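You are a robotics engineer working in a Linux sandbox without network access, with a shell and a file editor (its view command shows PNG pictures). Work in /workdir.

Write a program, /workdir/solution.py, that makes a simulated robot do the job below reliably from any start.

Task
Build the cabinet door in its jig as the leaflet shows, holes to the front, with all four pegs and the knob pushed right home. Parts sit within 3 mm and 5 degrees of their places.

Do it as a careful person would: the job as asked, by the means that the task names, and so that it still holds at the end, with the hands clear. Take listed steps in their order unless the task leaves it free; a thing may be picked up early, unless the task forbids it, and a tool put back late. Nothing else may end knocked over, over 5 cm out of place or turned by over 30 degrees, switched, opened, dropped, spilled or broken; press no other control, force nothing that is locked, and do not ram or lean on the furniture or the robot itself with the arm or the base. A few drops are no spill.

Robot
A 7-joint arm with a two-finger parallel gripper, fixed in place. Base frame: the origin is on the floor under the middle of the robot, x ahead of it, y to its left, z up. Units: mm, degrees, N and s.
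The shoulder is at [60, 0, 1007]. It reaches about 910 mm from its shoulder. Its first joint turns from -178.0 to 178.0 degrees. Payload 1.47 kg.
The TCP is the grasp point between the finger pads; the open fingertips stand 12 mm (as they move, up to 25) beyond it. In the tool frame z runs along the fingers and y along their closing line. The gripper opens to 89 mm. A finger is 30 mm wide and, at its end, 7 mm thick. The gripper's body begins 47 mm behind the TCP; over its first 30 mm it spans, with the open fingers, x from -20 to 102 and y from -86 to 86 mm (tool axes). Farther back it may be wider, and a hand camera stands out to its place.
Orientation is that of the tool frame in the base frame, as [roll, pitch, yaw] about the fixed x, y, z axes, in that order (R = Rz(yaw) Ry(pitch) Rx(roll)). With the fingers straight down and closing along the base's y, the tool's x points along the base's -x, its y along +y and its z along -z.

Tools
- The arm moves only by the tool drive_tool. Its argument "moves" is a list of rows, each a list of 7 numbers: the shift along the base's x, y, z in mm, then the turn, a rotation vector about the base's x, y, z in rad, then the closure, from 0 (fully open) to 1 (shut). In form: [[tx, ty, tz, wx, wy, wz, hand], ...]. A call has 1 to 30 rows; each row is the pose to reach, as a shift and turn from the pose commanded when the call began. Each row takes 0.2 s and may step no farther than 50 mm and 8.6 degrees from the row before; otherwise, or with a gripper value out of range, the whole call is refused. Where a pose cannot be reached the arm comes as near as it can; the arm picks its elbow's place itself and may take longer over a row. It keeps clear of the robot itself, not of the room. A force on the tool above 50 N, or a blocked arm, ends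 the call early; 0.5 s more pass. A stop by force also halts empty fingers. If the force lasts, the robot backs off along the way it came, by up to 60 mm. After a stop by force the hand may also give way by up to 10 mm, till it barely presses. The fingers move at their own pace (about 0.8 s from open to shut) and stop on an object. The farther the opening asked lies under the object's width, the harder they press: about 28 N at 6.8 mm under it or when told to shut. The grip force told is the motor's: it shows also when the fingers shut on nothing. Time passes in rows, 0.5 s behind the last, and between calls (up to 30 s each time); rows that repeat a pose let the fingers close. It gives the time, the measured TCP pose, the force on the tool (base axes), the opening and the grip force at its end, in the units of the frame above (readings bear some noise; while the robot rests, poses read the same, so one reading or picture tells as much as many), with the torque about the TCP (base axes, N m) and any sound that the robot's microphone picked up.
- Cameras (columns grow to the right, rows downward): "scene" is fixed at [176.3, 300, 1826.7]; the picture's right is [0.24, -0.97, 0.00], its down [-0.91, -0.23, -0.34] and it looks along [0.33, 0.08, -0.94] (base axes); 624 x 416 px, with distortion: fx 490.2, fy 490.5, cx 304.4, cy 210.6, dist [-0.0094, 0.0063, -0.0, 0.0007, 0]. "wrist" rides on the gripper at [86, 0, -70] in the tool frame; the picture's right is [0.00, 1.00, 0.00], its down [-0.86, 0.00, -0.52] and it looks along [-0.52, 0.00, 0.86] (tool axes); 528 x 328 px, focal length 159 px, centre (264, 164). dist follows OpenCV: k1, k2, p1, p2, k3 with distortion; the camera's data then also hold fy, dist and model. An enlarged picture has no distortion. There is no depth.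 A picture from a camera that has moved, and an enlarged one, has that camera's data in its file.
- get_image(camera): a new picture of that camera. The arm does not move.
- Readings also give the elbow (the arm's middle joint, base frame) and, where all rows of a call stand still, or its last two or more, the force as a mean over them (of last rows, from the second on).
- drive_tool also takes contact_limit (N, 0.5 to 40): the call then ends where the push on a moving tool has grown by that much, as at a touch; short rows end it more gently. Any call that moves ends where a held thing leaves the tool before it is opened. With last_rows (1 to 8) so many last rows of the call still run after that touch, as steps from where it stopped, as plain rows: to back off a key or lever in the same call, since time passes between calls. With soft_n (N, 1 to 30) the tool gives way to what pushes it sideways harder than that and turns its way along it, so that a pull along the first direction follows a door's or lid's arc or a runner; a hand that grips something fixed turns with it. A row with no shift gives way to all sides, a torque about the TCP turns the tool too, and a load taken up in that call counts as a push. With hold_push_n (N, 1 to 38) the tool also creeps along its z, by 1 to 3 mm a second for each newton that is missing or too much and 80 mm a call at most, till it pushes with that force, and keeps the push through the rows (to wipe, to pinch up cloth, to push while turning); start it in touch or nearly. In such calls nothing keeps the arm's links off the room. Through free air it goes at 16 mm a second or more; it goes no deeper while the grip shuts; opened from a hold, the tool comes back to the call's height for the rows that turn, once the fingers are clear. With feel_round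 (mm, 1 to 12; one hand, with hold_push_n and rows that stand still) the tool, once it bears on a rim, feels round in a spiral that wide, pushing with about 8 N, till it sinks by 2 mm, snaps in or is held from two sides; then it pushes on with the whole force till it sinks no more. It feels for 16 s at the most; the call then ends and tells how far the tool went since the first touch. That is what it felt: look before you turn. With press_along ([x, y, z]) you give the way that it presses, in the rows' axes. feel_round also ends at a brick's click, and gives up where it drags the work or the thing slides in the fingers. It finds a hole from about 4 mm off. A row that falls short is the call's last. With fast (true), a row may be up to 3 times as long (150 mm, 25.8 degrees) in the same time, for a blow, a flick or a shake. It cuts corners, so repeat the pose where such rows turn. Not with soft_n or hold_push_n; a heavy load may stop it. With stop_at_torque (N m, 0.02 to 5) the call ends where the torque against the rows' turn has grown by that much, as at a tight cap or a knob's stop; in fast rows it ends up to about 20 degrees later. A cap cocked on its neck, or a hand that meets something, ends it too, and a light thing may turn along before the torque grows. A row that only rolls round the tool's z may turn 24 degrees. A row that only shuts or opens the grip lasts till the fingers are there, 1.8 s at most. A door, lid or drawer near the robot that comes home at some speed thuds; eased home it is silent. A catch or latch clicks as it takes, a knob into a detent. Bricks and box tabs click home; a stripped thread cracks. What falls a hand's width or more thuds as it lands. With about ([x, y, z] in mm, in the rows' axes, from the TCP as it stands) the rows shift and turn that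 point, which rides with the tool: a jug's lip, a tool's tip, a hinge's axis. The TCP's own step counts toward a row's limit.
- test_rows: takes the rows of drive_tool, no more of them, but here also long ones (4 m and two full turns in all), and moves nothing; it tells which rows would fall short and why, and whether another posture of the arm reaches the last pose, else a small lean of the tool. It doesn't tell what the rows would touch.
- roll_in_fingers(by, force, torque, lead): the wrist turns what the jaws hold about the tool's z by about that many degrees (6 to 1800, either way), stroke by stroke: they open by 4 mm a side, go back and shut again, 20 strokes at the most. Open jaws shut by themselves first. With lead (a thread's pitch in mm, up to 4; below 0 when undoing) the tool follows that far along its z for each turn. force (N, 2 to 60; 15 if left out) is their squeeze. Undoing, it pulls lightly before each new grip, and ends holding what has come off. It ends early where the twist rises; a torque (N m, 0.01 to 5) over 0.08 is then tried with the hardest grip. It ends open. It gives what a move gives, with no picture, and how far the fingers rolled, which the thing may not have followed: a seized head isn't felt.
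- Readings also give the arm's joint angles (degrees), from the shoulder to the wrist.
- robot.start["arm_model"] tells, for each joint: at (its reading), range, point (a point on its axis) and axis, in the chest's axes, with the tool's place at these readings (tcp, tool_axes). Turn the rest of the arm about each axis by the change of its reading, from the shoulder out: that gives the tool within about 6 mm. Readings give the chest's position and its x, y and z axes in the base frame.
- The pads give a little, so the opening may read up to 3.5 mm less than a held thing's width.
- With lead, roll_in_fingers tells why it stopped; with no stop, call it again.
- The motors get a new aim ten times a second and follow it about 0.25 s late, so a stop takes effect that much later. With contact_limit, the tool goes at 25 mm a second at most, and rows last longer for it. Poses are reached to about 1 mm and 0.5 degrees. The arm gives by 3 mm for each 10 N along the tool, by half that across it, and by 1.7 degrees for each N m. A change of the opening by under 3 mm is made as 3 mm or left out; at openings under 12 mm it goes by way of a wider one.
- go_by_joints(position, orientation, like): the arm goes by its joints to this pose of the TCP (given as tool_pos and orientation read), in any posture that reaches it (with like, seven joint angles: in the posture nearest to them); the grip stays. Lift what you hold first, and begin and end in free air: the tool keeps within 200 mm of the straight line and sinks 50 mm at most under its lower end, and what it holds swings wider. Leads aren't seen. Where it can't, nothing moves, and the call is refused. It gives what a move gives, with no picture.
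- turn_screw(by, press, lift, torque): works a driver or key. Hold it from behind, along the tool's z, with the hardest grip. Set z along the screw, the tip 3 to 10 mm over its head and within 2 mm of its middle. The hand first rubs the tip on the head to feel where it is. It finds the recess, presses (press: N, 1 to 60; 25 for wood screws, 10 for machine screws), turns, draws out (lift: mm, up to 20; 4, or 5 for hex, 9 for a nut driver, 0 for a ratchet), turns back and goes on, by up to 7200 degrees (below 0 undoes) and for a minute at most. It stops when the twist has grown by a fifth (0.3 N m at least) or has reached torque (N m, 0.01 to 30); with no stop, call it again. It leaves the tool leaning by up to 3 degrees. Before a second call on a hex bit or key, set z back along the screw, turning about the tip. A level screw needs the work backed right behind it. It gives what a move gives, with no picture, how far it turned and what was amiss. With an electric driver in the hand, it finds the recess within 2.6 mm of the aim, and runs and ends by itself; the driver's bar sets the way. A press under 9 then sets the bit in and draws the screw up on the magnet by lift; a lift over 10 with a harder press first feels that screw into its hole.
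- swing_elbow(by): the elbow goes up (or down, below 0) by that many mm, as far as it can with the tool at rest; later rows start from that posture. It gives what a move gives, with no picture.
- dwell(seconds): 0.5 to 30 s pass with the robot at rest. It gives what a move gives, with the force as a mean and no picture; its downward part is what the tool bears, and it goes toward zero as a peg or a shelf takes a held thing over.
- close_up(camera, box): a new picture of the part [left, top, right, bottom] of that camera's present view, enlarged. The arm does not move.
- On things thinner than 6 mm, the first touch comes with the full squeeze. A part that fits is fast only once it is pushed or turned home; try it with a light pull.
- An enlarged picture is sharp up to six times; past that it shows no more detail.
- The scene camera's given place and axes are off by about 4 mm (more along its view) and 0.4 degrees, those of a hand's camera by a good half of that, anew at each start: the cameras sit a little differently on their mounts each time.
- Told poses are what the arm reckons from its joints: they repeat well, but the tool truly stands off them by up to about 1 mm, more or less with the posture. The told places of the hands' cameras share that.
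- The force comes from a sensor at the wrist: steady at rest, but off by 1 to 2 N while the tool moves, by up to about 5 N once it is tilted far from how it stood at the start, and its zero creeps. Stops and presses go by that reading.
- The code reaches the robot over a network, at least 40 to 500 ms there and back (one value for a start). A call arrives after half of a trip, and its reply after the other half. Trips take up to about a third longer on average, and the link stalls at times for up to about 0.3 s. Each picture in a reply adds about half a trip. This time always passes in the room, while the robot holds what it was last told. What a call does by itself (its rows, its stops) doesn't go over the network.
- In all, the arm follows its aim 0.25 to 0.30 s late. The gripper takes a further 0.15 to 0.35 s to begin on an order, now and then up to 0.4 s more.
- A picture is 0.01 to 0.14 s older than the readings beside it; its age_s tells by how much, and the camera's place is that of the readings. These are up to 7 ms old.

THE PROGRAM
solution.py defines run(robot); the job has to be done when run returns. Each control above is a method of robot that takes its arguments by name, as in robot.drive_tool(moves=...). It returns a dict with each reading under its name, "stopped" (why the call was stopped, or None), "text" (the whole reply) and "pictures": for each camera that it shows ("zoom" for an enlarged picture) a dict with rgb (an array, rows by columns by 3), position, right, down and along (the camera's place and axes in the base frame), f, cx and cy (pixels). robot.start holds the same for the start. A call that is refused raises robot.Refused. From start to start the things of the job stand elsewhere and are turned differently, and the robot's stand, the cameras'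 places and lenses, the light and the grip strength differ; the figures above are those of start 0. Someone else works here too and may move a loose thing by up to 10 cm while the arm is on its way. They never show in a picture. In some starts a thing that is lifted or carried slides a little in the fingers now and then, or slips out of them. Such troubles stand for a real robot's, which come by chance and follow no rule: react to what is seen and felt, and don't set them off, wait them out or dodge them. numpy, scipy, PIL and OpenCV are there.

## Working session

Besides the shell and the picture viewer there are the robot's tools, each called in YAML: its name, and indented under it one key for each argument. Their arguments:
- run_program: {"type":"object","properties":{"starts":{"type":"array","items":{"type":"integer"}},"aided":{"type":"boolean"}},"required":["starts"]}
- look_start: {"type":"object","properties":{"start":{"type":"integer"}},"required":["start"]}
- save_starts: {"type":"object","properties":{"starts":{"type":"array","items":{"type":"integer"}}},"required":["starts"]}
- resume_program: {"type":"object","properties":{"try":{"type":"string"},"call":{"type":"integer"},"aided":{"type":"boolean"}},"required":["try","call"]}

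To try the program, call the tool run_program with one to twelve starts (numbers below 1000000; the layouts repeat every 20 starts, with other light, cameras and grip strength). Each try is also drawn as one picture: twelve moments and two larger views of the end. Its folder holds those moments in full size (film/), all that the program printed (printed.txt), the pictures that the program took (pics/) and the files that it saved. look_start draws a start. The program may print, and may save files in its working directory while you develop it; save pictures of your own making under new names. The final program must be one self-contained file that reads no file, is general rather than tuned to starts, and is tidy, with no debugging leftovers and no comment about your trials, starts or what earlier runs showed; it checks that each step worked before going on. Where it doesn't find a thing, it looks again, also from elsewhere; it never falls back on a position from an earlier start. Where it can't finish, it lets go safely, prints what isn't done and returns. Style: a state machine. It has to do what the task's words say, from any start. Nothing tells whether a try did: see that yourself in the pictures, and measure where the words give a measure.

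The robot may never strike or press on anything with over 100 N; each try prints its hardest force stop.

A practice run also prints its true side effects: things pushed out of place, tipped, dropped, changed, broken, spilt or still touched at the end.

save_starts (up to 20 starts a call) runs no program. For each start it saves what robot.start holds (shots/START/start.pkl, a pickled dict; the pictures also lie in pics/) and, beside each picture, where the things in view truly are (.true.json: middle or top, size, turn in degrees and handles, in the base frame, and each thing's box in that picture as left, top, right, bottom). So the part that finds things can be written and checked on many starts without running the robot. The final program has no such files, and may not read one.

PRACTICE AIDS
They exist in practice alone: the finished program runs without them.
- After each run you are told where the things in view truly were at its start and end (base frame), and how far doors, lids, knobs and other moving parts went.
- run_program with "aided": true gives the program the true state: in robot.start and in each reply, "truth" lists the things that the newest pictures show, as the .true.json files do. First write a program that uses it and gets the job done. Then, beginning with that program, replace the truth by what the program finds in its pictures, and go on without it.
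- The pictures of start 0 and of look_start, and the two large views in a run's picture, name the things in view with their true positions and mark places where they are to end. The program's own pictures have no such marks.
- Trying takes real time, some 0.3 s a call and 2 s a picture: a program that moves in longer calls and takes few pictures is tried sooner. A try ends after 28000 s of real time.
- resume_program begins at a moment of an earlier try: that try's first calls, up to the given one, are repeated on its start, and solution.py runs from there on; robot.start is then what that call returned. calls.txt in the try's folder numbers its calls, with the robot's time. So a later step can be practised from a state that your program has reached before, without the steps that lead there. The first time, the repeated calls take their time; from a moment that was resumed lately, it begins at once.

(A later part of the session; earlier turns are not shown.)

```bash
cd /workdir && cat src/60_bench.py src/25_kit.py src/35_hand.py
```

```text
# ---------------------------------------------------------------------------
# What is known about the bench
# ---------------------------------------------------------------------------

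SEEN = 0.3      # the rating from which on a thing counts as seen


def first(entry):
    return entry[0]


def find_level(views, shape, area, things):
    """The fixture of a shape that stands on an area, or None."""
    swarm = Swarm(views, shape, [area, *things])

    def best(poses):
        return max((swarm.examine(pose @ yaw, level=True) for pose in poses for yaw in turns(Z, 2)), key=first)

    _, thing = best(swarm.climb(swarm.scatter([UPRIGHT], area), free=False)[:4])
    rating, thing = best(thing.pose @ shift(x) for x in (-14, -7, 0, 7, 14))    # one step of it may pass for the next
    return thing if rating > 0.8 * SEEN else None


def hollowness(views, thing, others):
    """Above zero if the views show dark where a thing should have holes and grooves; below if they don't."""
    total = 0.0
    for view, (middle, outward, across) in itertools.product(views, HOLLOWS[thing.shape]):
        points = apply(thing.pose, middle + np.outer([-6.8, 6.8, -1.5, 0, 1.5], across))
        pixels, depth = view.project(points)
        facing = unit(view.pose[:3, 3] - points[3]) @ thing.pose[:3, :3] @ outward
        if facing > max(0.2, 0.35 * depth[3] / view.focal[0]) and view.shows(points, others).all():
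            light = view.read(view.image, pixels).mean(axis=1)
            total += np.clip((light[:2].min() - light[2:].min()) / 5 - 1, -1, 1)
    return total


class Bench:
    def __init__(self, jig, steps):
        self.jig, self.steps = jig, steps
        self.kinds = {step.kind.shape: step.kind for step in steps}
        self.top = patch(jig.pose, [-480, 680], [-215, 165])
        self.bounds = Thing(Shape([box(span(3000), [-230, 900], [-300, 0]),
                                   box(span(3000), [165, 900], [0, 270])]), jig.pose)
        self.fixtures = {JIG: jig}
        self.loose = []
        self.phantoms = []      # parts that were not there at a closer look

    @property
    def door(self):
        return [step.part for step in self.steps if step.part]

    def things(self, but=None):
        return [thing for thing in [*self.fixtures.values(), *self.door, *self.loose] if thing is not but]

    def obstacles(self, but=None):
        return [self.bounds] + self.things(but)

    def stock(self, kind):
        return [part for part in self.loose if part.shape is kind.shape]

    def missing(self, kind):
        return sum(step.kind is kind and not step.part for step in self.steps) - len(self.stock(kind))

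    def slots(self, shape):
        """The fixture that holds parts of a shape, and their seats on it."""
        if shape in (END_RAIL, MIDDLE_RAIL):
            return self.fixtures[RAIL_RACK], [shift(0, y, 89) for y in ((-80, 80) if shape is END_RAIL else [0])]
        if shape is PANEL:
            return self.fixtures[PANEL_RACK], [shift(0, y, 68.5) for y in (-35, 35)]
        if shape is PEG:
            return self.fixtures[TRAY], [shift(x, 0, 26) for x in range(-95, 40, 10)]
        return self.fixtures[TRAY], [shift(82.5, 0, 32.5) @ turn(X, -90)] if shape is KNOB else []

    def settled(self, part):
        """The pose in which a part lies level on what is right under it, or None."""
        kind, attitude, others = self.kinds[part.shape], turned_like(part.pose), self.obstacles(but=part)
        ups = [(attitude @ symmetry @ inv(rest))[:3, 2] for rest in kind.rests for symmetry in kind.symmetries]
        up = max(ups, key=lambda up: up[2])
        lean = np.degrees(np.arccos(min(up[2], 1)))
        pose = shift(*part.place[:2]) @ resting(part.shape, turn(unit(np.cross(up, Z)), lean) @ attitude)
        levels = np.unique(np.round(4 * np.concatenate([fixture.corners[:, 2] for fixture in self.fixtures.values()])))
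        under = np.abs(levels / 4 + pose[2, 3] - part.place[2]) < 6
        for level in levels[under | (np.abs(levels / 4 - part.corners[:, 2].min()) < 1)] / 4:
            if lean < 35 and abs(Thing(part.shape, shift(z=level - 3) @ pose).clearance(others, 0) + 3) < 0.4:
                return shift(z=level) @ pose
        return None

    # -- Bringing it up to date --

    def let_settle(self, part):
        pose = self.settled(part)
        part.pose = part.pose if pose is None else pose

    def find_fixtures(self, views):
        """Find the racks and the tray, and bring the views in line with them; tell whether all are found."""
        new = [shape for shape in (RAIL_RACK, PANEL_RACK, TRAY) if shape not in self.fixtures]
        for shape in new:
            if fixture := find_level(views, shape, self.top, self.obstacles()):
                if shape is PANEL_RACK:     # it is square, and its slots run along the jig
                    fixture.pose = min((fixture.pose @ yaw for yaw in turns(Z, 4)),
                                       key=lambda pose: apart(pose, self.jig.pose)[1])
                self.fixtures[shape] = fixture
        doubts = {view.mount: doubt(0.7, 0.2) for view in views}
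        doubts.update({self.fixtures[shape]: doubt([2, 2, 0.3], [0, 0, 1]) for shape in new if shape in self.fixtures})
        measure(views, list(self.fixtures.values()), self.things(), doubts, 3)
        return len(self.fixtures) == 4

    def sightings(self, swarm, poses):
        """(rating, part) for what the views show near these poses: lying anyhow, standing in a slot, or level."""
        rack, seats = self.slots(swarm.shape)
        slots, found = [rack.pose @ seat @ flip for seat in seats for flip in HALF_TURNS], []
        for pose in poses:
            rating, part = swarm.examine(pose, level=False)
            found.append((0.85 * rating, part))
            near = [slot for slot in slots for guess in (pose, part.pose) if np.less(apart(slot, guess), [5, 3]).all()]
            if near and swarm.shape is not PEG:
                found.append(swarm.examine(near[0], level=True, play=0.6))
            elif (level := self.settled(part)) is not None:
                found.append(swarm.examine(level, level=True))
        return found

    def add(self, swarm, poses, least):
        """Add the missing parts that the views show near these poses."""
        found = []
        for rating, part in self.sightings(swarm, poses):
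            disproved = sum(phantom.shape is part.shape and apart(phantom.pose, part.pose)[0] < 8
                            for phantom in self.phantoms)
            found.append((rating * 0.8 ** disproved, part))
        for rating, part in sorted(found, key=first, reverse=True):
            counted = any(other.shape.distance(apply(inv(other.pose), [part.place]), 1) < 1 for other in self.loose)
            apart_enough = not counted and part.clearance(self.loose, 0) > -3
            if rating > least and self.missing(self.kinds[part.shape]) and apart_enough:
                self.loose.append(part)

    def right_way(self, views, part, shape, known):
        """(score, pose) for the half turn in which a shape's holes and grooves best suit the views of a part."""
        poses = [part.pose @ flip for flip in HALF_TURNS]
        scores = [hollowness(views, Thing(shape, pose), self.things(but=part))
                  + 0.2 * np.diag(inv(self.jig.pose) @ pose)[1:3].sum() for pose in poses]
        scores[0] += part in known and shape is part.shape
        return max(zip(scores, poses), key=first)

    def take_stock(self, views, doubted):
        """Find all loose parts anew: where they were (but a doubted one), in their slots, or anywhere on the bench."""
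        for part in self.loose[:]:
            rating, seen = Swarm(views, part.shape, self.obstacles(but=part)).examine(part.pose, level=True)
            if rating < 1.3 * SEEN or np.abs(seen.corners - part.corners).max() > 3 or part is doubted:
                self.loose.remove(part)
        known, kinds = self.loose[:], sorted(self.kinds.values(), key=lambda kind: -kind.shape.radius)
        for anywhere, least in ((False, 0.8 * SEEN), (True, 1.4 * SEEN), (True, SEEN)):
            for kind in kinds:
                rack, seats = self.slots(kind.shape)
                if self.missing(kind) and (anywhere or seats and kind.shape is not PEG):
                    swarm = Swarm(views, kind.shape, self.obstacles())
                    poses = [rack.pose @ shift(y=-lean) @ seat @ turn(X, lean) for seat in seats for lean in (0, -4, 4)]
                    if anywhere:
                        poses = swarm.climb(swarm.scatter(kind.rests, self.top, 40), free=True)
                    self.add(swarm, poses, least)
        pair = [part for part in self.loose if part.shape in STILES]
        shapes = max(itertools.permutations([part.shape for part in pair]), key=lambda shapes: sum(
            self.right_way(views, part, shape, known)[0] for part, shape in zip(pair, shapes)))
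        for part, shape in zip(pair, shapes):
            part.shape = shape
        for part in self.loose:
            if part.shape in HOLLOWS:
                part.pose = self.right_way(views, part, part.shape, known)[1]

    def confirm(self, views, part):
        """Measure a loose part anew; tell whether it is there."""
        swarm = Swarm(views, part.shape, self.obstacles(but=part))
        self.loose.remove(part)
        found = self.sightings(swarm, [part.pose])
        if max(found, key=first)[0] < 0.55:
            strays = CHANCE.normal(size=(2, 3000, 3)) * CHANCE.random((3000, 1))
            guesses = part.pose @ nudges(12 * strays[0], 12 * strays[1] / part.shape.levers)
            found += [(0.9 * rating, seen) for rating, seen in self.sightings(swarm, swarm.climb(guesses, True)[:4])]
        self.loose.insert(0, part)
        rating, seen = max(found, key=first)
        if rating > 0.8 * SEEN:
            part.pose = seen.pose
        else:
            self.phantoms.append(part)
        return part not in self.phantoms


# ---------------------------------------------------------------------------
# The kit. Each part has the axes of the finished door: x to the right,
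# y from the front to the back, z up. Fixtures have their origin on the bench.
# ---------------------------------------------------------------------------

BENCH_TOP = 740.0
RAIL_X = 127.5          # end rails and peg holes, from the middle of a stile
PANEL_X = RAIL_X / 2
HOLE_Z = 7.5            # peg holes, from the middle of a stile toward its groove
KNOB_HOLE = np.array([70.0, 0.0, 4.5])
FACE = -9.5             # the door's front
DOOR_GIVE = 0.09        # how far the door leans back under a push, for each mm over the lower pegs
SIDES = (-1, 1)

# Kinds of wood: the ranges of their warmth and redness over those of the grey bench.
PLYWOOD = np.array([[24, 80], [-3, 20]])
PALE_WOOD = np.array([[14, 40], [2, 9.5]])
PANEL_WOOD = np.array([[21, 48], [5, 12]])
DARK_WOOD = np.array([[21, 75], [9, 24]])


def jig_shape():
    solids = [box(span(330), [-40, 45], [0, 40])]
    for side in SIDES:
        solids += [bevelled(span(40, 60 * side), span(18, -19), [40, 64], 2, 3),
                   bevelled(span(40, 60 * side), span(30, 25), [40, 80], 2, 3),
                   bevelled(span(14, 158 * side), span(40), [40, 56], 2, 3)]
    return Shape(solids, wood=PLYWOOD)


def stile_shape(groove_side, more_lines=()):
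    holes = [rectangle(span(8.7, RAIL_X * side), [FACE], span(8.7, HOLE_Z * groove_side)) for side in SIDES]
    groove = rectangle(span(283), span(7), [22.5 * groove_side])
    return Shape([box(span(300), span(19), span(45))], [groove, *holes, *more_lines], PALE_WOOD,
                 [box(span(283), span(7), span(40, 12 * groove_side))])


def rail_shape(groove_sides, holed):
    tenons = [bevelled(span(27), span(6), [55 * end, 83 * end], 1.5, 3) for end in SIDES]
    lines = []
    for side in groove_sides:
        lines.append(rectangle([22.5 * side], span(7), span(110))[::2])
        lines += [rectangle([22.5 * side, 14.5 * side], span(7), [55 * end])[1:] for end in SIDES]
    if holed:
        lines += [rectangle(span(9.3), [3 * side], span(9.3, 70 * end)) for side in SIDES for end in SIDES]
    return Shape([box(span(45), span(19), span(110)), *tenons], lines, PALE_WOOD)


def turned(*profile):
    return Solid(np.vstack([ring(radius, y) for radius, y in profile]))


JIG = jig_shape()
RAIL_RACK = Shape([box(span(80), span(220), [0, 34])], [], PLYWOOD,
                  [box(span(29), span(8, y), [5, 40]) for y in (-80, 0, 80)])
PANEL_RACK = Shape([box(span(120), span(120), [0, 26])], [], PLYWOOD,
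                   [box(span(99), span(8, y), [5, 40]) for y in (-35, 35)])
TRAY = Shape([box(span(210), span(40), [0, 8]), box([-105, 45], span(16), [8, 22]), box([60, 105], span(40), [8, 24])],
             [loop(ring(5, 24, 12)[:, [0, 2, 1]] + 82.5 * X)], PLYWOOD, [box(span(10, 82.5), span(10), [10, 30])])
HINGE_STILE = stile_shape(1)
KNOB_STILE = stile_shape(-1, [loop(ring(4.6, FACE, 12) + KNOB_HOLE)])
STILES = (HINGE_STILE, KNOB_STILE)
END_RAIL = rail_shape([1], holed=True)
MIDDLE_RAIL = rail_shape(SIDES, holed=False)
PANEL = Shape([Solid(np.vstack([box_corners(span(96.4), span(6), span(119)),
                                box_corners(span(93.4), span(3), span(125))]))], wood=PANEL_WOOD)
PEG = Shape([Solid(np.vstack([box_corners(span(8), span(30), span(8)),
                              box_corners(span(5.3), span(34), span(5.3))]))], wood=DARK_WOOD)
KNOB = Shape([turned((8.2, -20.5), (14, -16.5), (14, -7.5), (7.3, -3.5)), turned((7.3, -3.5), (7.3, 4.5)),
              turned((7.3, 4.5), (9, 8.5)), turned((4.25, 8.5), (4.25, 19.3), (3.2, 20.5))],
             wood=DARK_WOOD)

# The holes and grooves that tell a part's sides apart: (middle, outward direction, direction across).
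HOLLOWS = {
    HINGE_STILE: [([x, FACE, HOLE_Z], -Y, X) for x in (-RAIL_X, RAIL_X)]
    + [([x, 0, 22.5], Z, Y) for x in (-RAIL_X, 0, RAIL_X)],
    KNOB_STILE: [([x, FACE, -HOLE_Z], -Y, X) for x in (-RAIL_X, RAIL_X)] + [(KNOB_HOLE + FACE * Y, -Y, X)]
    + [([x, 0, -22.5], -Z, Y) for x in (-RAIL_X, 0, RAIL_X)],
    END_RAIL: [([22.5, 0, z], X, Y) for z in (-30, 0, 30)]}


# ---------------------------------------------------------------------------
# The hand, in tool axes
# ---------------------------------------------------------------------------

FULL_GAP = 88.8
LENS = [86, 0, -70]


def fingertip(gap):
    """How far the fingertips stand beyond the TCP: they swing on 55 mm links."""
    return np.sqrt(55 ** 2 - (gap / 2 - 8.9) ** 2) - 30.04


@functools.lru_cache(maxsize=None)
def hand_shape(gap):
    tip, pad = fingertip(gap), gap / 2
    solids = [Solid(np.vstack([box_corners(span(42), span(106), [-45]),
                               box_corners(span(70), span(110), [-125])])),
              Solid(np.vstack([ring(44, z, 8)[:, [0, 2, 1]] for z in (-125, -300)])),
              Solid(np.vstack([box_corners([70, 111], span(38), [-60, -100]),
                               box_corners([36], span(20), [-125])])),
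              box([-57, -30], span(36), [-116, -78])]
    for side in SIDES:
        solids += [box(span(31), [side * pad, side * (pad + 7)], [tip - 46, tip]),
                   box(span(18), [side * (pad + 7), side * (pad + 13)], [tip - 46, tip - 8]),
                   Solid(np.vstack([box_corners(span(30), [side * (pad + 4), side * (pad + 18)], [tip - 40]),
                                    box_corners(span(30), [side * 14, side * (0.6 * pad + 58)], [-62, -95])]))]
    return Shape(solids)


def hand_at(pose, gap):
    return Thing(hand_shape(round(gap)), pose)


def downward(yaw=0.0, tilt=0.0):
    """The hand pointing down with its camera toward -y, then tilted to point toward +y, then yawed."""
    return turn(Z, yaw) @ turn(X, tilt) @ frame(-Y, -X, -Z, [0, 0, 0])


def on_fingertips(attitude):
    """The shut hand in an attitude, with the lowest edge of its fingertips on the origin."""
    return attitude @ shift(*np.sign(attitude[2, :2].round(3)) * [15, 7], -fingertip(0))
```

```bash
cd /workdir && ls tools dev && cat tools/monte.sh tools/mshow.sh tools/msome.sh && cat tools/monte.py | head -150
```

```text
dev:
belief.py
draw.py
e1.py
e2.py
e3.py
e4.py
e5.py
e6.py
explore_lib.py
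fault.py
flat.py
fpanel.py
fpeg.py
trace.py
xlib.py

tools:
data.py
drops.py
ed.py
fake.py
fakeall.sh
fallen.py
fixt.py
flat.py
grab.py
grab_tour.py
held.py
heldall.sh
heldp.py
hosts.py
hp.sh
joints.py
knob.py
landings.py
lg.sh
limbs.py
ln.sh
looks.py
mem.py
mksights.py
mont.py
monte.py
monte.sh
moved.py
mshow.sh
msome.sh
one_sight.py
panelreach.py
pegs.py
pushes.py
replay.py
shapefit.py
slides.py
smoke.py
st.sh
stock.py
stock1.py
stockall.sh
test_find.py
test_sight.py
test_survey.py
tri.py
verdict.py
why.py
# monte.sh OUT "KINDS" FIRST LAST
cd /workdir; export OMP_NUM_THREADS=1; : > $1
for k in $2; do for i in $(seq $3 $4); do echo $k $i; done; done | xargs -P2 -L1 timeout 900 python3 tools/monte.py >> $1 2>&1
for k in h r k p n l; do n=$(grep -c "^$k " $1); [ $n -gt 0 ] && echo "$k: $(grep "^$k " $1 | grep -c ' OK ')/$n"; done
grep -v " OK " $1 | sed 's/  */ /g; s/\. / /g; s/\[ /[/g; s/\.\]/]/g; s/ \]/]/g; s/FAIL //; s/approach: there is //; s/ the [a-z ]*$//' | cut -c1-${2:-170}
# msome.sh OUT k1 k2 .. (like p8 n3)
cd /workdir; export OMP_NUM_THREADS=1; o=$1; shift; : > $o
for c in "$@"; do echo $c | sed 's/^./& /'; done | xargs -P2 -L1 timeout ${T:-200} python3 tools/monte.py >> $o 2>&1
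sed 's/  */ /g; s/\. / /g; s/\[ /[/g; s/\.\]/]/g; s/ \]/]/g; s/approach: there is //; s/ the [a-z ]*$//; s/ x \[.*\] low/ low/' $o | cut -c1-170
# dry runs with a part fallen at a random level pose: monte.py KIND SEED.. (KIND: h r k p n)
import sys, io
args=sys.argv[1:]; __name__='x'
exec(open('/workdir/tools/fake.py').read())
def setup(kind,seed):
    rng=np.random.default_rng([ord(kind),seed]); s=int(rng.integers(20))
    b=Dry(s); J=b.bench.jig.pose; bench=b.bench
    k={'h':0,'r':int(rng.integers(1,4)),'k':6,'p':int(rng.integers(7,11)),'n':11,'l':int(rng.integers(4,6))}[kind]
    if kind in 'pl': k={'p':10,'l':5}[kind]
    for st in b.steps[:k]:
        part=bench.stock(st.kind)[0]; bench.loose.remove(part); part.pose=J@st.seat; st.part=part; st.done=True
    st=b.steps[k]; part=bench.stock(st.kind)[0]
    while True:
        u=rng.uniform
        if kind in 'hk': x,y,att=u(-25,25),u(-125 if kind=='h' else -200,-50),turn(Z,rng.normal()*6)@turn(X,90*rng.integers(4))
        if kind=='r': x,y,att=u(-330,140),u(-190,-50),turn(Z,u(0,360))@[turn(X,90),turn(X,90),turn(X,90),turn(Y,90),turn(Y,-90)][rng.integers(5)]
        if kind=='l': x,y,att=u(-100,200),u(-140,-50),turn(Z,u(0,360))@turn(X,90)
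        if kind=='p': x,y,att=u(-200,350),u(-205,-15),turn(Z,u(0,360))
        if kind=='n': x,y,att=u(-150,490),u(-205,-15),turn(Z,u(0,360))@(turn(X,-KNOB_LEAN) if u()<.8 else turn(X,90))
        ok=False
        for z in (0,8,22,26,40) if kind in 'pn' else (0,):
            part.pose=J@shift(x,y,z)@resting(part.shape,att)
            if part.clearance(bench.things(but=part),1)>-0.05: ok=z==0 or min(t.shape.distance(apply(inv(t.pose)@J,[[x,y,z-1]]),1) for t in bench.fixtures.values())<0; break
        if ok: break
    b.stand_at(TOURS[0][0][0]); return b,st,part,J,s
def one(kind,seed):
    b,st,part,J,s=setup(kind,seed); t=time.time(); P=inv(J)@part.pose
    def choose():
        if part in b.bench.door or len(b.out)>7: return None
        return Builder.choose(b)
    def drag():
        p=b.plan; b.out.append('DRAG %s'%((p.berth.pose()-p.start)[:3,3]@J[:3,:2]).round()); b.arm.drive(p.hover); p.part.pose=p.berth.pose()
        w=unit((p.berth.pose()-p.start)[:3,3])@J[:3,1]
        if p.part.shape in STILES and abs(p.part.pose[2,2])>.9 and abs(w)>.6: p.part.pose=p.part.pose@turn(X,-90*np.sign(w*(p.part.pose[:3,0]@J[:3,0])))
        low=shift(z=740)@resting(p.part.shape,p.part.pose)
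        if Thing(p.part.shape,low).clearance(b.bench.things(but=p.part),1)>-1: p.part.pose=low
        return choose
    def look_around():
        b.out.append('LOOK'); b.stand_at(TOURS[0][0][0]); b.stand_at(TOURS[0][-1][0]); return choose
    b.look_around=look_around
    def recover(): return Builder.recover(b)
    b.recover=recover
    b.choose=b.find_jig=choose; b.drag=drag
    with contextlib.redirect_stdout(io.StringIO()) as o: b.run()
    good=part in b.bench.door
    print(kind,seed,'L%d'%s,'%.0fs'%(time.time()-t),'OK' if good else 'FAIL',st.name,P[:3,3].round(),'x',P[:3,0].round(1),'y',P[:3,1].round(1),'low%.0f'%b.r.low,'|'.join(o[:3]+' P'*('PERCH' in o) if o[:4]!='DRAG' else o for o in b.out),o.getvalue().split('\n')[0],flush=True)
if args:
    for a in args[1:]: one(args[0],int(a))
```

```bash
cd /workdir && cat src/50_arm.py
```

```text
# ---------------------------------------------------------------------------
# Moving and looking
# ---------------------------------------------------------------------------

class Trouble(Exception):
    """A step did not work."""


class Slip(Trouble):
    """What the fingers held has left them."""


class NoWay(Trouble):
    """The hand can't get to a pose."""


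class Limbs:
    """The arm in a posture, as a string of balls."""

    RADIUS = 62.0

    def __init__(self, kinematics, joints):
        self.tool, points, axes = kinematics.forward(joints)
        forearm = points[4] - np.array([[300, 0], [170, 0], [70, 55], [0, 55]]) @ axes[4:6]
        knees = [points[1], points[3], *forearm, apply(self.tool, [0, 0, -270])]
        self.allowed = kinematics.allows(joints, points)
        self.centres = np.vstack([np.linspace(a, b, 4, endpoint=False) for a, b in zip(knees[1:], knees)])

    def clearance(self, things, enough):
        return min(thing.shape.distance(apply(inv(thing.pose), self.centres), enough + self.RADIUS)
                   for thing in things) - self.RADIUS


class Arm:
    """The robot's moves. `aim` is the pose commanded, `pose` the pose measured."""

    ROOM = 14.0         # the clearance kept on long ways
    STIFFNESS = 2.0     # N a mm, about
    CLUTTER = patch(shift(z=BENCH_TOP + 45), span(4000), span(4000))       # what may lie about unknown
    # Postures on the way: how much of the first joint's and of the others' turns is done, and how far it is raised.
    DETOURS = [None, (0.5, 0.5, 12), (0, 1, 0), (1, 0, 0), (0, 0.5, 20), (1, 0.5, 20)]

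    def __init__(self, robot):
        self.robot, self.kinematics = robot, Kinematics(robot.start)
        self.held = None        # the thing in the fingers
        self.in_hand = None     # its pose in tool axes
        self.snapped = False    # a snap has been heard
        self._note(robot.start)
        self.aim, self.closure = self.pose, 0.0
        self.readings = 1       # on how many readings the aim rests

    @property
    def grip(self):
        return Grip(inv(self.in_hand), self.gap)

    def call(self, control, **arguments):
        try:
            return getattr(self.robot, control)(**arguments)
        except self.robot.Refused as refusal:
            raise Trouble(f'{control} was refused: {refusal}') from None

    def _note(self, reply):
        self.pose = shift(*reply['tool_pos'])
        self.pose[:3, :3] = Rotation.from_euler('xyz', reply['orientation'], degrees=True).as_matrix()
        self.joints, self.force = np.array(reply['joint angles']), np.array(reply['ft_force'])
        self.gap = reply['finger_gap']
        if self.held:
            self.held.pose = self.pose @ self.in_hand

    def _arrive(self, reply, goal):
        """Take in a move's reply; tell whether the move ran to its end."""
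        self._note(reply)
        self.snapped |= 'snap' in reply['text']
        touched = 'as much as was asked' in (reply['stopped'] or '')
        if self.held and (self.gap < 2 or 'left the tool' in reply['text']):
            self.aim, self.readings, self.held = self.pose, 0, None
            raise Slip('the part has left the fingers')
        if touched:
            way = six_of(inv(self.aim) @ goal)
            share = six_of(inv(self.aim) @ self.pose)[:3] @ way[:3] / max(way[:3] @ way[:3], 1.0)
            self.aim, self.readings = self.aim @ nudge(share * way), 0
        elif reply['stopped'] or 'out of reach' in reply['text']:
            self.aim, self.readings = self.pose, 0
            raise Trouble(reply['stopped']) if reply['stopped'] else NoWay('a pose is out of reach')
        else:
            self.aim = goal
        return not touched

    def rest(self):
        """Take the aim, which shifts when the hand gives way to a touch, from how the tool stands in free air."""
        self.readings = min(self.readings + 1, 6)
        self.aim = self.aim @ nudge(six_of(inv(self.aim) @ self.pose) / self.readings)

    def follow(self, poses, limit=None):
        """Go through poses, one a row; False if a touch of `limit` N ended the move."""
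        options = {'contact_limit': float(limit)} if limit else {}
        for some in np.array_split(poses, 1 + len(poses) // 25):
            rows = [[*(pose - self.aim)[:3, 3].tolist(), *np.radians(six_of(pose @ inv(self.aim))[3:]).tolist(),
                     self.closure] for pose in some]
            if not self._arrive(self.call('drive_tool', moves=rows, **options), some[-1]):
                return False
        return True

    def drive(self, goal, pace=25.0, limit=None):
        """Go straight to a pose at `pace` mm a row."""
        distance, angle = apart(self.aim, goal)
        shares = np.linspace(0, 1, 2 + int(max(distance / pace, angle / 6)))[1:]
        return self.follow([self.aim @ nudge(share * six_of(inv(self.aim) @ goal)) for share in shares], limit)

    def shove(self, way, force, far, idle):
        """Push on by up to `far` mm till a force is felt, keeping to the line while the arm bends; then ease off.

        `idle` is the force read in free air. Tells whether the force was reached."""
        start, attitude, pushed = self.pose[:3, 3], turned_like(self.aim), False
        for _ in range(int(far / 2 + force)):
            gone, felt = self.pose[:3, 3] - start, self.force - idle
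            pushed = -felt @ way >= force
            if pushed or gone @ way > far:
                break
            aside = np.cross(way, np.cross(0.8 * (felt / self.STIFFNESS - gone), way)).clip(-1.5, 1.5)
            ahead = np.clip((force + felt @ way) / self.STIFFNESS, 1.5, 3)
            self.drive(shift(*(aside + ahead * way)) @ self.aim)
        self.drive(shift(*self.pose[:3, 3]) @ attitude, 5)
        return pushed

    def swing(self, first, last, straight):
        """Go from one stop (pose, joints) to the next, so that the joints come to stand as it says."""
        misses = [six_of(inv(self.kinematics.forward(joints)[0]) @ pose) for pose, joints in (first, last)]
        way = np.hstack([list(self.kinematics.way(first[1], last[1], 40, straight)), np.linspace(*misses, 40)])

        def poses(way):
            return [self.kinematics.forward(point[:7])[0] @ nudge(point[7:]) for point in way]

        rows = np.cumsum([0] + [max(np.divide(apart(a, b), [40, 7])) for a, b in itertools.pairwise(poses(way))])
        even = np.linspace(0, rows[-1], 2 + int(rows[-1]))[1:]
        self.follow(poses(np.transpose([np.interp(even, rows, column) for column in way.T])))

    def set_gap(self, gap):
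        closure = float(np.clip(1 - gap / FULL_GAP, 0, 1))
        if closure != self.closure:
            self.closure = closure
            self.drive(self.aim)

    def narrow(self, gap, things):
        """Narrow the empty fingers, once they are clear of what may stand between them."""
        def clear(pose):
            return hand_at(pose, gap).clearance(things, 8) >= 8

        if not clear(self.aim):
            self.drive(next(filter(clear, map(first, self._exits(self.aim, self.joints, things))), self.aim))
        self.set_gap(gap)

    def clearance(self, pose, things, enough):
        """The clearance of the hand and of what it holds at a pose, up to `enough`."""
        enough = hand_at(pose, self.gap).clearance(things, enough)
        return Thing(self.held.shape, pose @ self.in_hand).clearance(things, enough) if self.held else enough

    def _roomy(self, pose, things):
        """Whether the hand is well clear at a pose, and what it holds would be clear after sliding down."""
        return (self.clearance(pose, [self.CLUTTER, *things], self.ROOM) >= self.ROOM
                and not (self.held and self.clearance(shift(z=-25) @ pose, things, 0) < 0))

    def _exits(self, pose, joints, things):
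        """The roomy stops (pose, joints) at a pose, straight above it, and above it toward the robot."""
        stops, least = [(pose, joints)], self.clearance(pose, things, 0.5) - 0.5
        for way in (Z, Z - 0.6 * unit(pose[:3, 3] * [1, 1, 0])):
            raised = joints
            for rise in (25, 50, 85, 125, 170, 220, 280):
                above = shift(*(rise * way)) @ pose
                raised = self.kinematics.solve(above, raised, relax=False)
                if raised is None or self.clearance(above, things, 0) < least:
                    break
                stops.append((above, raised))
            else:
                break
        return [stop for stop in stops if self._roomy(stop[0], things)]

    def _swings_freely(self, first, last, straight, things):
        count = 3 + int(np.abs((last - first) * [3, 3, 2, 2, 1.5, 1.5, 1]).max() / 6)
        path = (Limbs(self.kinematics, joints) for joints in self.kinematics.way(first, last, count, straight))
        return all((limbs.allowed or not straight) and self._roomy(limbs.tool, things)
                   and limbs.clearance(things, self.ROOM) > self.ROOM - 0.1 for limbs in path)

    def _route(self, goal, things):
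        """A free way to a pose: its stops (over its start, perhaps a detour, over its end), and if it is straight.

        What is held goes straight if it can, so as to stay over the bench."""
        ups = self._exits(self.aim, self.joints, things)
        postures = sorted(self.kinematics.postures(goal),
                          key=lambda entry: entry[0] + np.abs(entry[1] - self.joints).max() / (30 if self.held else 70))
        for _, posture in postures:
            downs = self._exits(goal, posture, things)
            pairs = sorted(itertools.product(ups, downs), key=lambda pair: pair[0][0][2, 3] + pair[1][0][2, 3])
            manners = [(None, True)] * bool(self.held) + [(detour, False) for detour in self.DETOURS]
            for (detour, straight), (up, down) in itertools.product(manners, pairs):
                stops = [up, down]
                if detour:
                    slewed, bent, raised = detour
                    between = up[1] + np.r_[slewed, [bent] * 6] * (down[1] - up[1]) - raised * np.eye(7)[1]
                    stops.insert(1, (self.kinematics.forward(between)[0], between))
                if all(self._swings_freely(a[1], b[1], straight, things) for a, b in zip(stops, stops[1:])):
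                    return stops, straight
        raise NoWay('there is no free way' if postures else 'a pose is out of reach')

    def travel(self, goal, things):
        """Go to a pose through free air: up, across and down, as low as things allow."""
        self.rest()
        stops, straight = self._route(goal, things)
        if apart(self.aim, stops[0][0])[0] > 1:
            self.drive(stops[0][0])
        for first, last in zip(stops, stops[1:]):
            self.swing(first, last, straight)
        planned, present = (self.kinematics.forward(joints)[1][3] for joints in (stops[-1][1], self.joints))
        if np.linalg.norm(planned - present) > 50 and present[2] < planned[2]:
            with contextlib.suppress(NoWay):
                self._arrive(self.call('swing_elbow', by=float(planned[2] - present[2] + 10)), self.aim)
        self.rest()
        if apart(self.aim, goal)[0] > 2:
            self.drive(goal, 15)
            self.rest()


class Eyes:
    def __init__(self, robot, arm):
        self.arm = arm
        self.mounts = {'wrist': Mount(sees_arm=False), 'scene': Mount(sees_arm=True)}
        self.whole = {name: View(robot.start['pictures'][name], mount) for name, mount in self.mounts.items()}
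        self.on_hand = inv(arm.pose) @ self.whole['wrist'].told
        self.calm = arm.pose    # where the arm is known to have come to rest

    def look(self, camera, points, border=8.0):
        """An enlarged picture of these points and `border` mm round them."""
        arm, whole = self.arm, self.whole[camera]
        if self.calm is not arm.pose:       # a picture is a little old, and might show the end of the last move
            time.sleep(0.3)
            self.calm = arm.pose
        if camera == 'wrist':
            whole.told = arm.pose @ self.on_hand
        pixels, depth = whole.project(np.asarray(points, float))
        room = border * whole.focal[0] / np.maximum(depth[:, None], 50)
        low = (pixels - room).min(axis=0).clip(0, whole.size)
        high = (pixels + room).max(axis=0).clip(0, whole.size)
        half = whole.size / 2 * np.clip(((high - low) / whole.size).max(), 1 / 6, 0.99)
        middle = np.clip((low + high) / 2, half, whole.size - half)
        frame_box = np.r_[middle - half, middle + half].round().astype(int).tolist()
        picture = arm.call('close_up', camera=camera, box=frame_box)['pictures']['zoom']
        return View(picture, self.mounts[camera], hand_at(arm.pose, arm.gap))
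```

```bash
cd /workdir && ls runs | tail -8; ls runs/043_start346 | grep -v '^m[0-9]' | head -20; cat tools/landings.py | head -40; for r in 346 352 356; do cat runs/043_start$r/printed.txt | uniq -c | head -20; done
```

```text
041_start348
042_start346
043_start346
043_start349
043_start350
043_start351
043_start352
043_start356
calls.txt
film
film.png
log.txt
pics
printed.txt
rec0.pkl
rec1.pkl
rec2.pkl
rec3.pkl
rec4.pkl
solution.py
# where dropped parts were found (jig frame), from all logs
import glob,re
D={}
N={'hinge stile':'HINGE_STILE','knob stile':'KNOB_STILE','rail':'RAIL','panel':'PANEL','peg':'PEG','knob':'KNOB'}
for f in sorted(glob.glob('runs/0*/log.txt')):
    if f<'runs/021': continue
    st='';want=None
    for l in open(f):
        if l.startswith('== '): st=' '.join(l.split('cpu')[0].split()[2:])
        if 'TROUBLE the part has left' in l or 'TROUBLE own release' in l or '** own release of' in l: want=N.get(st) or N[st.split()[-1]]
        m=re.match(r'  found (\w+) [\d.]+ \[([^\]]*)\] err',l)
        if m and want and (m.group(1)==want or want=='RAIL' and 'RAIL' in m.group(1)):
            D.setdefault(want,[]).append(tuple(int(float(x)) for x in m.group(2).split()[:3])); want=None
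        if l.startswith('== grasp'): want=None
for k,v in D.items(): print(k,str(v).replace(' ',''))
      1 check: the lower right peg is not in its place
      1 check: the upper left peg is not in its place
      3 approach: there is no way to grip the upper left peg
      1 grasp: the upper left peg does not come up in the fingers as it should
      4 approach: there is no way to grip the upper left peg
      1 grasp: the upper left peg does not come up in the fingers as it should
      1 Not done: upper left peg, upper right peg, knob
      1 check: the lower left peg is not in its place
      1 check: the upper left peg is not in its place
      9 approach: there is no way to grip the upper left peg
      1 Not done: upper left peg, upper right peg, knob
      1 check: the lower right peg is not in its place
      1 check: the upper left peg is not in its place
     10 approach: there is no way to grip the upper right peg
      1 Not done: upper right peg, knob
```

```bash
cd /workdir && cat tools/fake.py; cat tools/why.py | head -50; cat tools/drops.py | head -40
```

```text
# kinematic dry run of planner + travel on the 20 layouts (dev only)
exec(open('/workdir/tools/data.py').read())
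NAMES={id(v):k for k,v in list(globals().items()) if isinstance(v,Shape)}
def layout(s):
    T=json.load(open(glob.glob(f'/workdir/shots/{s}/pics/*scene*.true.json')[0]))
    T=T if isinstance(T,list) else T.get('things',T)
    m=[t for t in T if t['name']=='middle rail'][0]; R=turn(Z,m['yaw'])
    J=shift(*(np.array(m['centre'])-apply(R,[-245,-60,89])))@R
    S={'hinge stile':HINGE_STILE,'knob stile':KNOB_STILE,'end rail':END_RAIL,'middle rail':MIDDLE_RAIL,'door panel':PANEL,'square peg':PEG,'wooden knob':KNOB}
    parts=[]
    for t in T:
        if t['name'] in S:
            p=shift(*t['centre'])@turn(Z,t['yaw'])
            if t['name']=='square peg' and abs((inv(J)@p)[1,1])<0.7: p=p@turn(Z,90)
            if t['name']=='wooden knob':
                if s in (6,14,17): p=shift(*t['centre'])@R@turn(Z,{6:108,14:161,17:-13}[s])
                p=p@(turn(X,-90) if t['tilt']==0 else turn(X,90) if t['tilt']==180 else turn(X,-KNOB_LEAN))
                if t['tilt']: p=shift(z=740)@resting(KNOB,p)
            parts.append(Thing(S[t['name']],p))
    return J,parts
class Fake:
    class Refused(Exception): pass
    def __init__(self,s):
        self.start=pickle.load(open(f'/workdir/shots/{s}/start.pkl','rb')); self.k=Kinematics(self.start); self.k.low-=6; self.k.high+=6; self.k.NEAREST=110
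        self.j=np.array(self.start['joint angles']); self.p=self.k.forward(self.j)[0]; self.g=88.7; self.b=None; self.n=0; self.low=0
    def reply(self,text=''):
        return {'tool_pos':self.p[:3,3],'orientation':Rotation.from_matrix(self.p[:3,:3]).as_euler('xyz',degrees=True),'joint angles':self.j,'ft_force':[0,0,0],'finger_gap':self.g,'stopped':None,'text':text}
    def drive_tool(self,moves,**k):
        p0=self.p.copy(); self.n+=len(moves); assert len(moves)<=30
        for m in np.array(moves):
            p=p0.copy(); p[:3,3]+=m[:3]; p[:3,:3]=Rotation.from_rotvec(m[3:6]).as_matrix()@p[:3,:3]
            d,a=apart(p,self.p); assert d<49 and a<8.5,(d,a)
            j=self.k.solve(p,self.j,relax=False)
            if j is None or abs(j[2])>100:
                o=self.k.postures(p); j=min(o,key=lambda e:abs(e[1]-self.j)[6])[1] if o else j
            if j is None: print('OOR',self.j); return self.reply('out of reach')
            self.p,self.j=p,j
            if self.b.arm.held: self.low=min(self.low,(inv(self.b.bench.jig.pose)@p@self.b.arm.in_hand)[1,3])
        self.g=max(88.8*(1-m[6]),self.b.plan.grip.width if self.b.plan else 0)
        return self.reply()
    def swing_elbow(self,by):
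        j=self.k.solve(self.p,self.j); self.j=self.j if j is None else j; return self.reply()
    def go_by_joints(self,position,orientation,like):
        self.n+=1
        self.p=shift(*position); self.p[:3,:3]=Rotation.from_euler('xyz',orientation,degrees=True).as_matrix(); self.j=np.array(like); return self.reply()
class Dry(Builder):
    def __init__(self,s,steps=None):
        r=Fake(s); r.b=self; self.r=r
        Builder.__init__(self,r); J,parts=layout(s)
        self.bench=b=Bench(Thing(JIG,J),self.steps); b.loose=parts
        b.fixtures.update({RAIL_RACK:Thing(RAIL_RACK,J@shift(-245,-60)),PANEL_RACK:Thing(PANEL_RACK,J@shift(260,-10)),TRAY:Thing(TRAY,J@shift(290,-140))})
        self.eyes.look=lambda *a:None; b.confirm=lambda *a:True; self.out=[]
    def sight(self,*a): return 1
    def recover(self): print('RECOVER at',self.step.name,apply(inv(self.bench.jig.pose),self.arm.pose[:3,3]))
    def inspect(self): pass
    def grasp(self):
        p=self.plan; J=self.bench.jig.pose; t=inv(J)@p.pick; e=p.berth.seat@p.grip.pose
        d=lambda t:'%d/%d%s'%(np.degrees(np.arccos(np.clip(-t[2,2],-1,1)))+.5,heading(t[:3,2]) if t[2,2]>-.99 else heading(t[:3,0]),'^' if t[2,0]>.1 else 'v' if t[2,0]<-.1 else '')
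        self.out.append('%s c%.0f g%d %s>%s%s s%.0f,%.0f'%(NAMES[id(p.part.shape)][:3],p.grip.cost,p.gap-p.grip.width,d(t),d(e),('' if p.berth.final else ' PERCH')+' TIP'*p.tipped+(' SKEW%d@%s'%(p.grip.skew,p.grip.pose[[0,2],3].round()))*bool(p.grip.skew)+' LOW'*(p.berth.mouth==118),self.planner.strain(p.hover),self.planner.strain(p.berth.porch@p.grip.pose)))
        return Builder.grasp(self)
if __name__=='__main__':
    for s in map(int,sys.argv[1:]):
        t=time.time(); b=Dry(s); b.find_jig=b.choose; b.run()
        print(s,'%.0fs'%(time.time()-t),'rows',b.r.n,'y%.0f'%b.r.low,' | '.join(b.out))
# which stage of the planner rejects grips of a fallen panel
import sys
ks=sys.argv[1:]; sys.argv=sys.argv[:1]
exec(open('/workdir/tools/fallen.py').read())
for k in ks:
    b,st,part,J,s=setup(*map(int,k.split(','))); P=Planner(b.arm,b.bench,st); kind=st.kind; t=time.time()
    ok=[]
    for sym in kind.symmetries:
        for g in kind.handles:
            start=part.pose@sym@g.tip; pick=start@g.pose
            if pick[2,2]>.1 or b.arm.kinematics.slack(pick)<=0: continue
            gap=P.opening(part,part.pose,Grip(inv(part.pose)@pick,g.width),(44,34,26,20) if g.skew else (16,10,5))
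            if gap: ok.append((g,pick,gap))
    print('case',k,'openings',len(ok),'%.0fs'%(time.time()-t))
    slots,ledges=P.free_slots(part),P.ledges(part)
    for g,pick,gap in sorted(ok,key=lambda e:e[0].cost)[:14]:
        print('  c%.0f skew%d at'%(g.cost,g.skew),apply(g.pose,[0,0,fingertip(6)])[[0,2]].round(),g.pose[[0,2],2].round(1),'gap',gap,'dir',(inv(J)@pick)[:3,2].round(1),'strain %.0f'%max(P.strain(pick),P.strain(pick@shift(z=-HOVER))),'slots',['%.0f'%P.placing_cost(part,g,x) if (x.pose()@g.pose)[2,2]<.1 else '-' for x in slots],'ledges',['%.0f'%P.placing_cost(part,g,x) if (x.pose()@g.pose)[2,2]<.1 else '-' for x in ledges])
import glob,re
n=0;carries={}
for f in sorted(glob.glob('runs/0*/log.txt')):
    L=open(f).read().splitlines(); 
    if any('own release' in l for l in L): continue
    st='';k=0;t0=0
    for i,l in enumerate(L):
        if l.startswith('== '): st=' '.join(l.split('cpu')[0].split()[1:])
        if l.startswith('== grasp'): p=st.split()[-1]; carries[p]=carries.get(p,0)+1
        m=re.match(r'   #(\d+) t(\d+).*-> \[([^\]]*)\]',l)
        if m and 'left the tool' in l: print(f.split('/')[1],st,m.group(3).split())
    n+=1
print(n,carries)
```

```bash
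cd /workdir && python3 tools/drops.py | cut -c1-110 | tail -70; python3 tools/landings.py; for r in 346 352 356; do grep -h "found PEG" runs/043_start$r/log.txt | tail -3; done
```

```text
011_start0 fit hinge stile ['0.8', '-49.9', '135.7']
014_start6 grasp hinge stile ['4.8', '-75.8', '84.']
016_start6 carry lower left peg ['-84.2', '-97.8', '203.7']
016_start6 carry upper right peg ['-51.3', '-116.9', '204.8']
017_start14 grasp hinge stile ['-17.3', '-80.9', '83.8']
017_start3 carry hinge stile ['0.', '-49.4', '135.7']
017_start4 carry hinge stile ['13.1', '-84.1', '109.5']
023_start23 carry knob stile ['-3.7', '-72.4', '201.6']
023_start25 carry knob stile ['-4.9', '-65.', '227.1']
023_start25 carry knob stile ['0.6', '-114.3', '340.4']
026_start100 carry left rail ['-127.6', '-50.1', '222.7']
026_start100 carry upper left peg ['-89.8', '-114.2', '210.8']
026_start100 carry knob ['365.9', '-147.5', '118.6']
026_start100 carry knob ['43.6', '-107.6', '235.5']
026_start112 carry knob stile ['0.3', '-50.3', '260.3']
026_start116 carry hinge stile ['-0.8', '-50.4', '118.5']
026_start116 carry knob ['381.', '-120.9', '93.4']
026_start117 carry knob ['4.', '-125.5', '99.4']
027_start117 carry left panel ['264.3', '-45.3', '279.']
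028_start141 carry lower left peg ['21.4', '-127.5', '184.4']
028_start141 carry upper right peg ['110.8', '-131.1', '89.3']
028_start141 carry knob ['100.7', '-116.2', '59.9']
028_start145 carry left rail ['-127.4', '-49.8', '222.7']
028_start145 carry knob stile ['3.', '-98.5', '188.']
028_start145 carry knob stile ['2.5', '-76.7', '208.1']
028_start150 grasp right rail ['-245.5', '19.7', '172.3']
028_start150 carry upper left peg ['157.7', '-114.9', '127.7']
029_start157 approach left panel ['161.3', '-55.', '258.']
029_start157 fit knob ['100.4', '-145.9', '69.9']
029_start163 carry left panel ['-64.1', '-50.6', '333.6']
032_start223 carry left panel ['-45.', '-50.1', '322.6']
033_start253 carry knob stile ['-4.9', '-125.4', '166.3']
036_start297 carry knob stile ['-0.5', '-49.7', '263.1']
037_start300 carry upper right peg ['127.4', '-109.5', '226.7']
037_start304 carry upper left peg ['-85.6', '-109.4', '213.8']
037_start304 grasp upper right peg ['-143.3', '-112.9', '56.4']
037_start304 recover upper right peg ['195.1', '-140.', '57.6']
037_start304 carry knob ['152.3', '-108.1', '179.6']
037_start305 carry lower left peg ['77.5', '-88.1', '220.9']
037_start310 carry left panel ['-21.1', '-49.3', '311.6']
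037_start310 carry knob stile ['-2.1', '-65.7', '237.']
038_start308 carry right rail ['127.1', '-50.4', '222.8']
038_start313 carry knob ['286.1', '-106.3', '92.8']
038_start315 carry right panel ['74.4', '-50.3', '333.4']
038_start315 carry upper left peg ['-92.', '-108.5', '238.']
038_start315 carry upper left peg ['63.', '-112.3', '147.6']
043_start350 fit left panel ['-64.', '-29.9', '333.4']
043_start350 carry left panel ['243.9', '-23.9', '228.']
121 {'stile': 204, 'rail': 292, 'panel': 201, 'peg': 356, 'knob': 103}
HINGE_STILE [(-10,-55,22),(2,-106,10),(-15,-90,11),(1,-66,22),(2,-79,23),(1,-57,23),(0,-91,9),(-2,-86,10),(1,-91,9),(1,-59,23)]
KNOB_STILE [(7,-73,9),(-6,-98,9),(-13,-170,9),(9,-80,23),(8,-133,22),(5,-112,22),(-9,-198,10),(2,-53,22),(-3,-104,22),(-1,-126,10),(3,-157,22),(-12,-171,9)]
RAIL [(-125,-66,49),(-156,-62,37),(-246,20,89),(-247,21,89),(65,-114,10),(6,-125,10),(19,-64,10),(-334,-92,29),(-47,-87,22),(-97,-134,36),(-76,-91,22),(-140,-116,42),(166,-80,25),(180,-62,22)]
PEG [(-31,-146,4),(77,-127,4),(90,-131,4),(114,-138,4),(15,-112,4),(-144,-113,4),(-143,-113,4),(155,-112,4),(45,-66,4),(16,-110,4),(8,-159,4),(182,-178,4),(104,-143,4),(43,-149,4),(263,-140,26)]
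KNOB [(472,-148,21),(104,-168,11),(47,-68,11),(217,-112,13),(210,-95,20),(399,6,11),(308,-98,11)]
PANEL [(-90,-110,31),(150,-119,17),(-60,-38,57),(-106,-59,42),(-40,-98,29),(-49,-97,36),(114,-105,30),(40,-85,26),(-76,-69,37),(-67,-97,32),(194,-65,32),(9,-86,23),(36,-98,3),(235,76,23),(363,-144,27),(-70,-40,62),(-66,-39,56),(-148,-37,72),(241,-53,74),(155,-35,59),(300,-42,74),(53,-106,3),(-66,-39,56),(-67,-106,32),(-66,-37,57),(38,-93,24),(26,-88,26),(156,-35,58),(134,-121,33),(260,28,70),(140,-35,57),(153,-40,58),(272,-123,33),(256,13,89),(-48,-56,37),(7,-51,63),(352,-44,66),(50,-54,49),(69,-93,4),(43,-104,27),(210,-45,95),(-157,-36,62),(278,83,20)]
  found PEG 0.45 [ 135.  -27.   44.    2.   -0. -158.] err [ 1.2  1.6 -0.4]
  found PEG 0.36 [ 398. -170.   17.   -7. -127.  -75.] ERR [ 263.7 -141.5  -26.6]
  found PEG 0.36 [ 394. -175.    6.  -20.   11.   92.] ERR [ 259.6 -146.4  -38.2]
  found PEG 0.53 [ 198. -142.   26.   -2.  -90.   -3.] err [ 1.2 -1.  -0.1]
  found PEG 0.51 [ 322. -139.   26.    2.    0. -178.] err [ 1.5 -2.   0. ]
  found PEG 0.49 [-125.  -24.   44.    1.   -2.   46.] err [ 1.1  0.4 -0.2]
  found PEG 0.58 [ 271. -140.   26.    0.   -2.    4.] err [ 0.3  0.7 -0.1]
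  found PEG 0.47 [138. -27.  44.   0.  -1.  22.] err [ 0.7  0.7 -0.3]
  found PEG 0.56 [-137.  -92.    3.  -60.  -74.  -63.] err [-0.2  1.2 -0.5]
```

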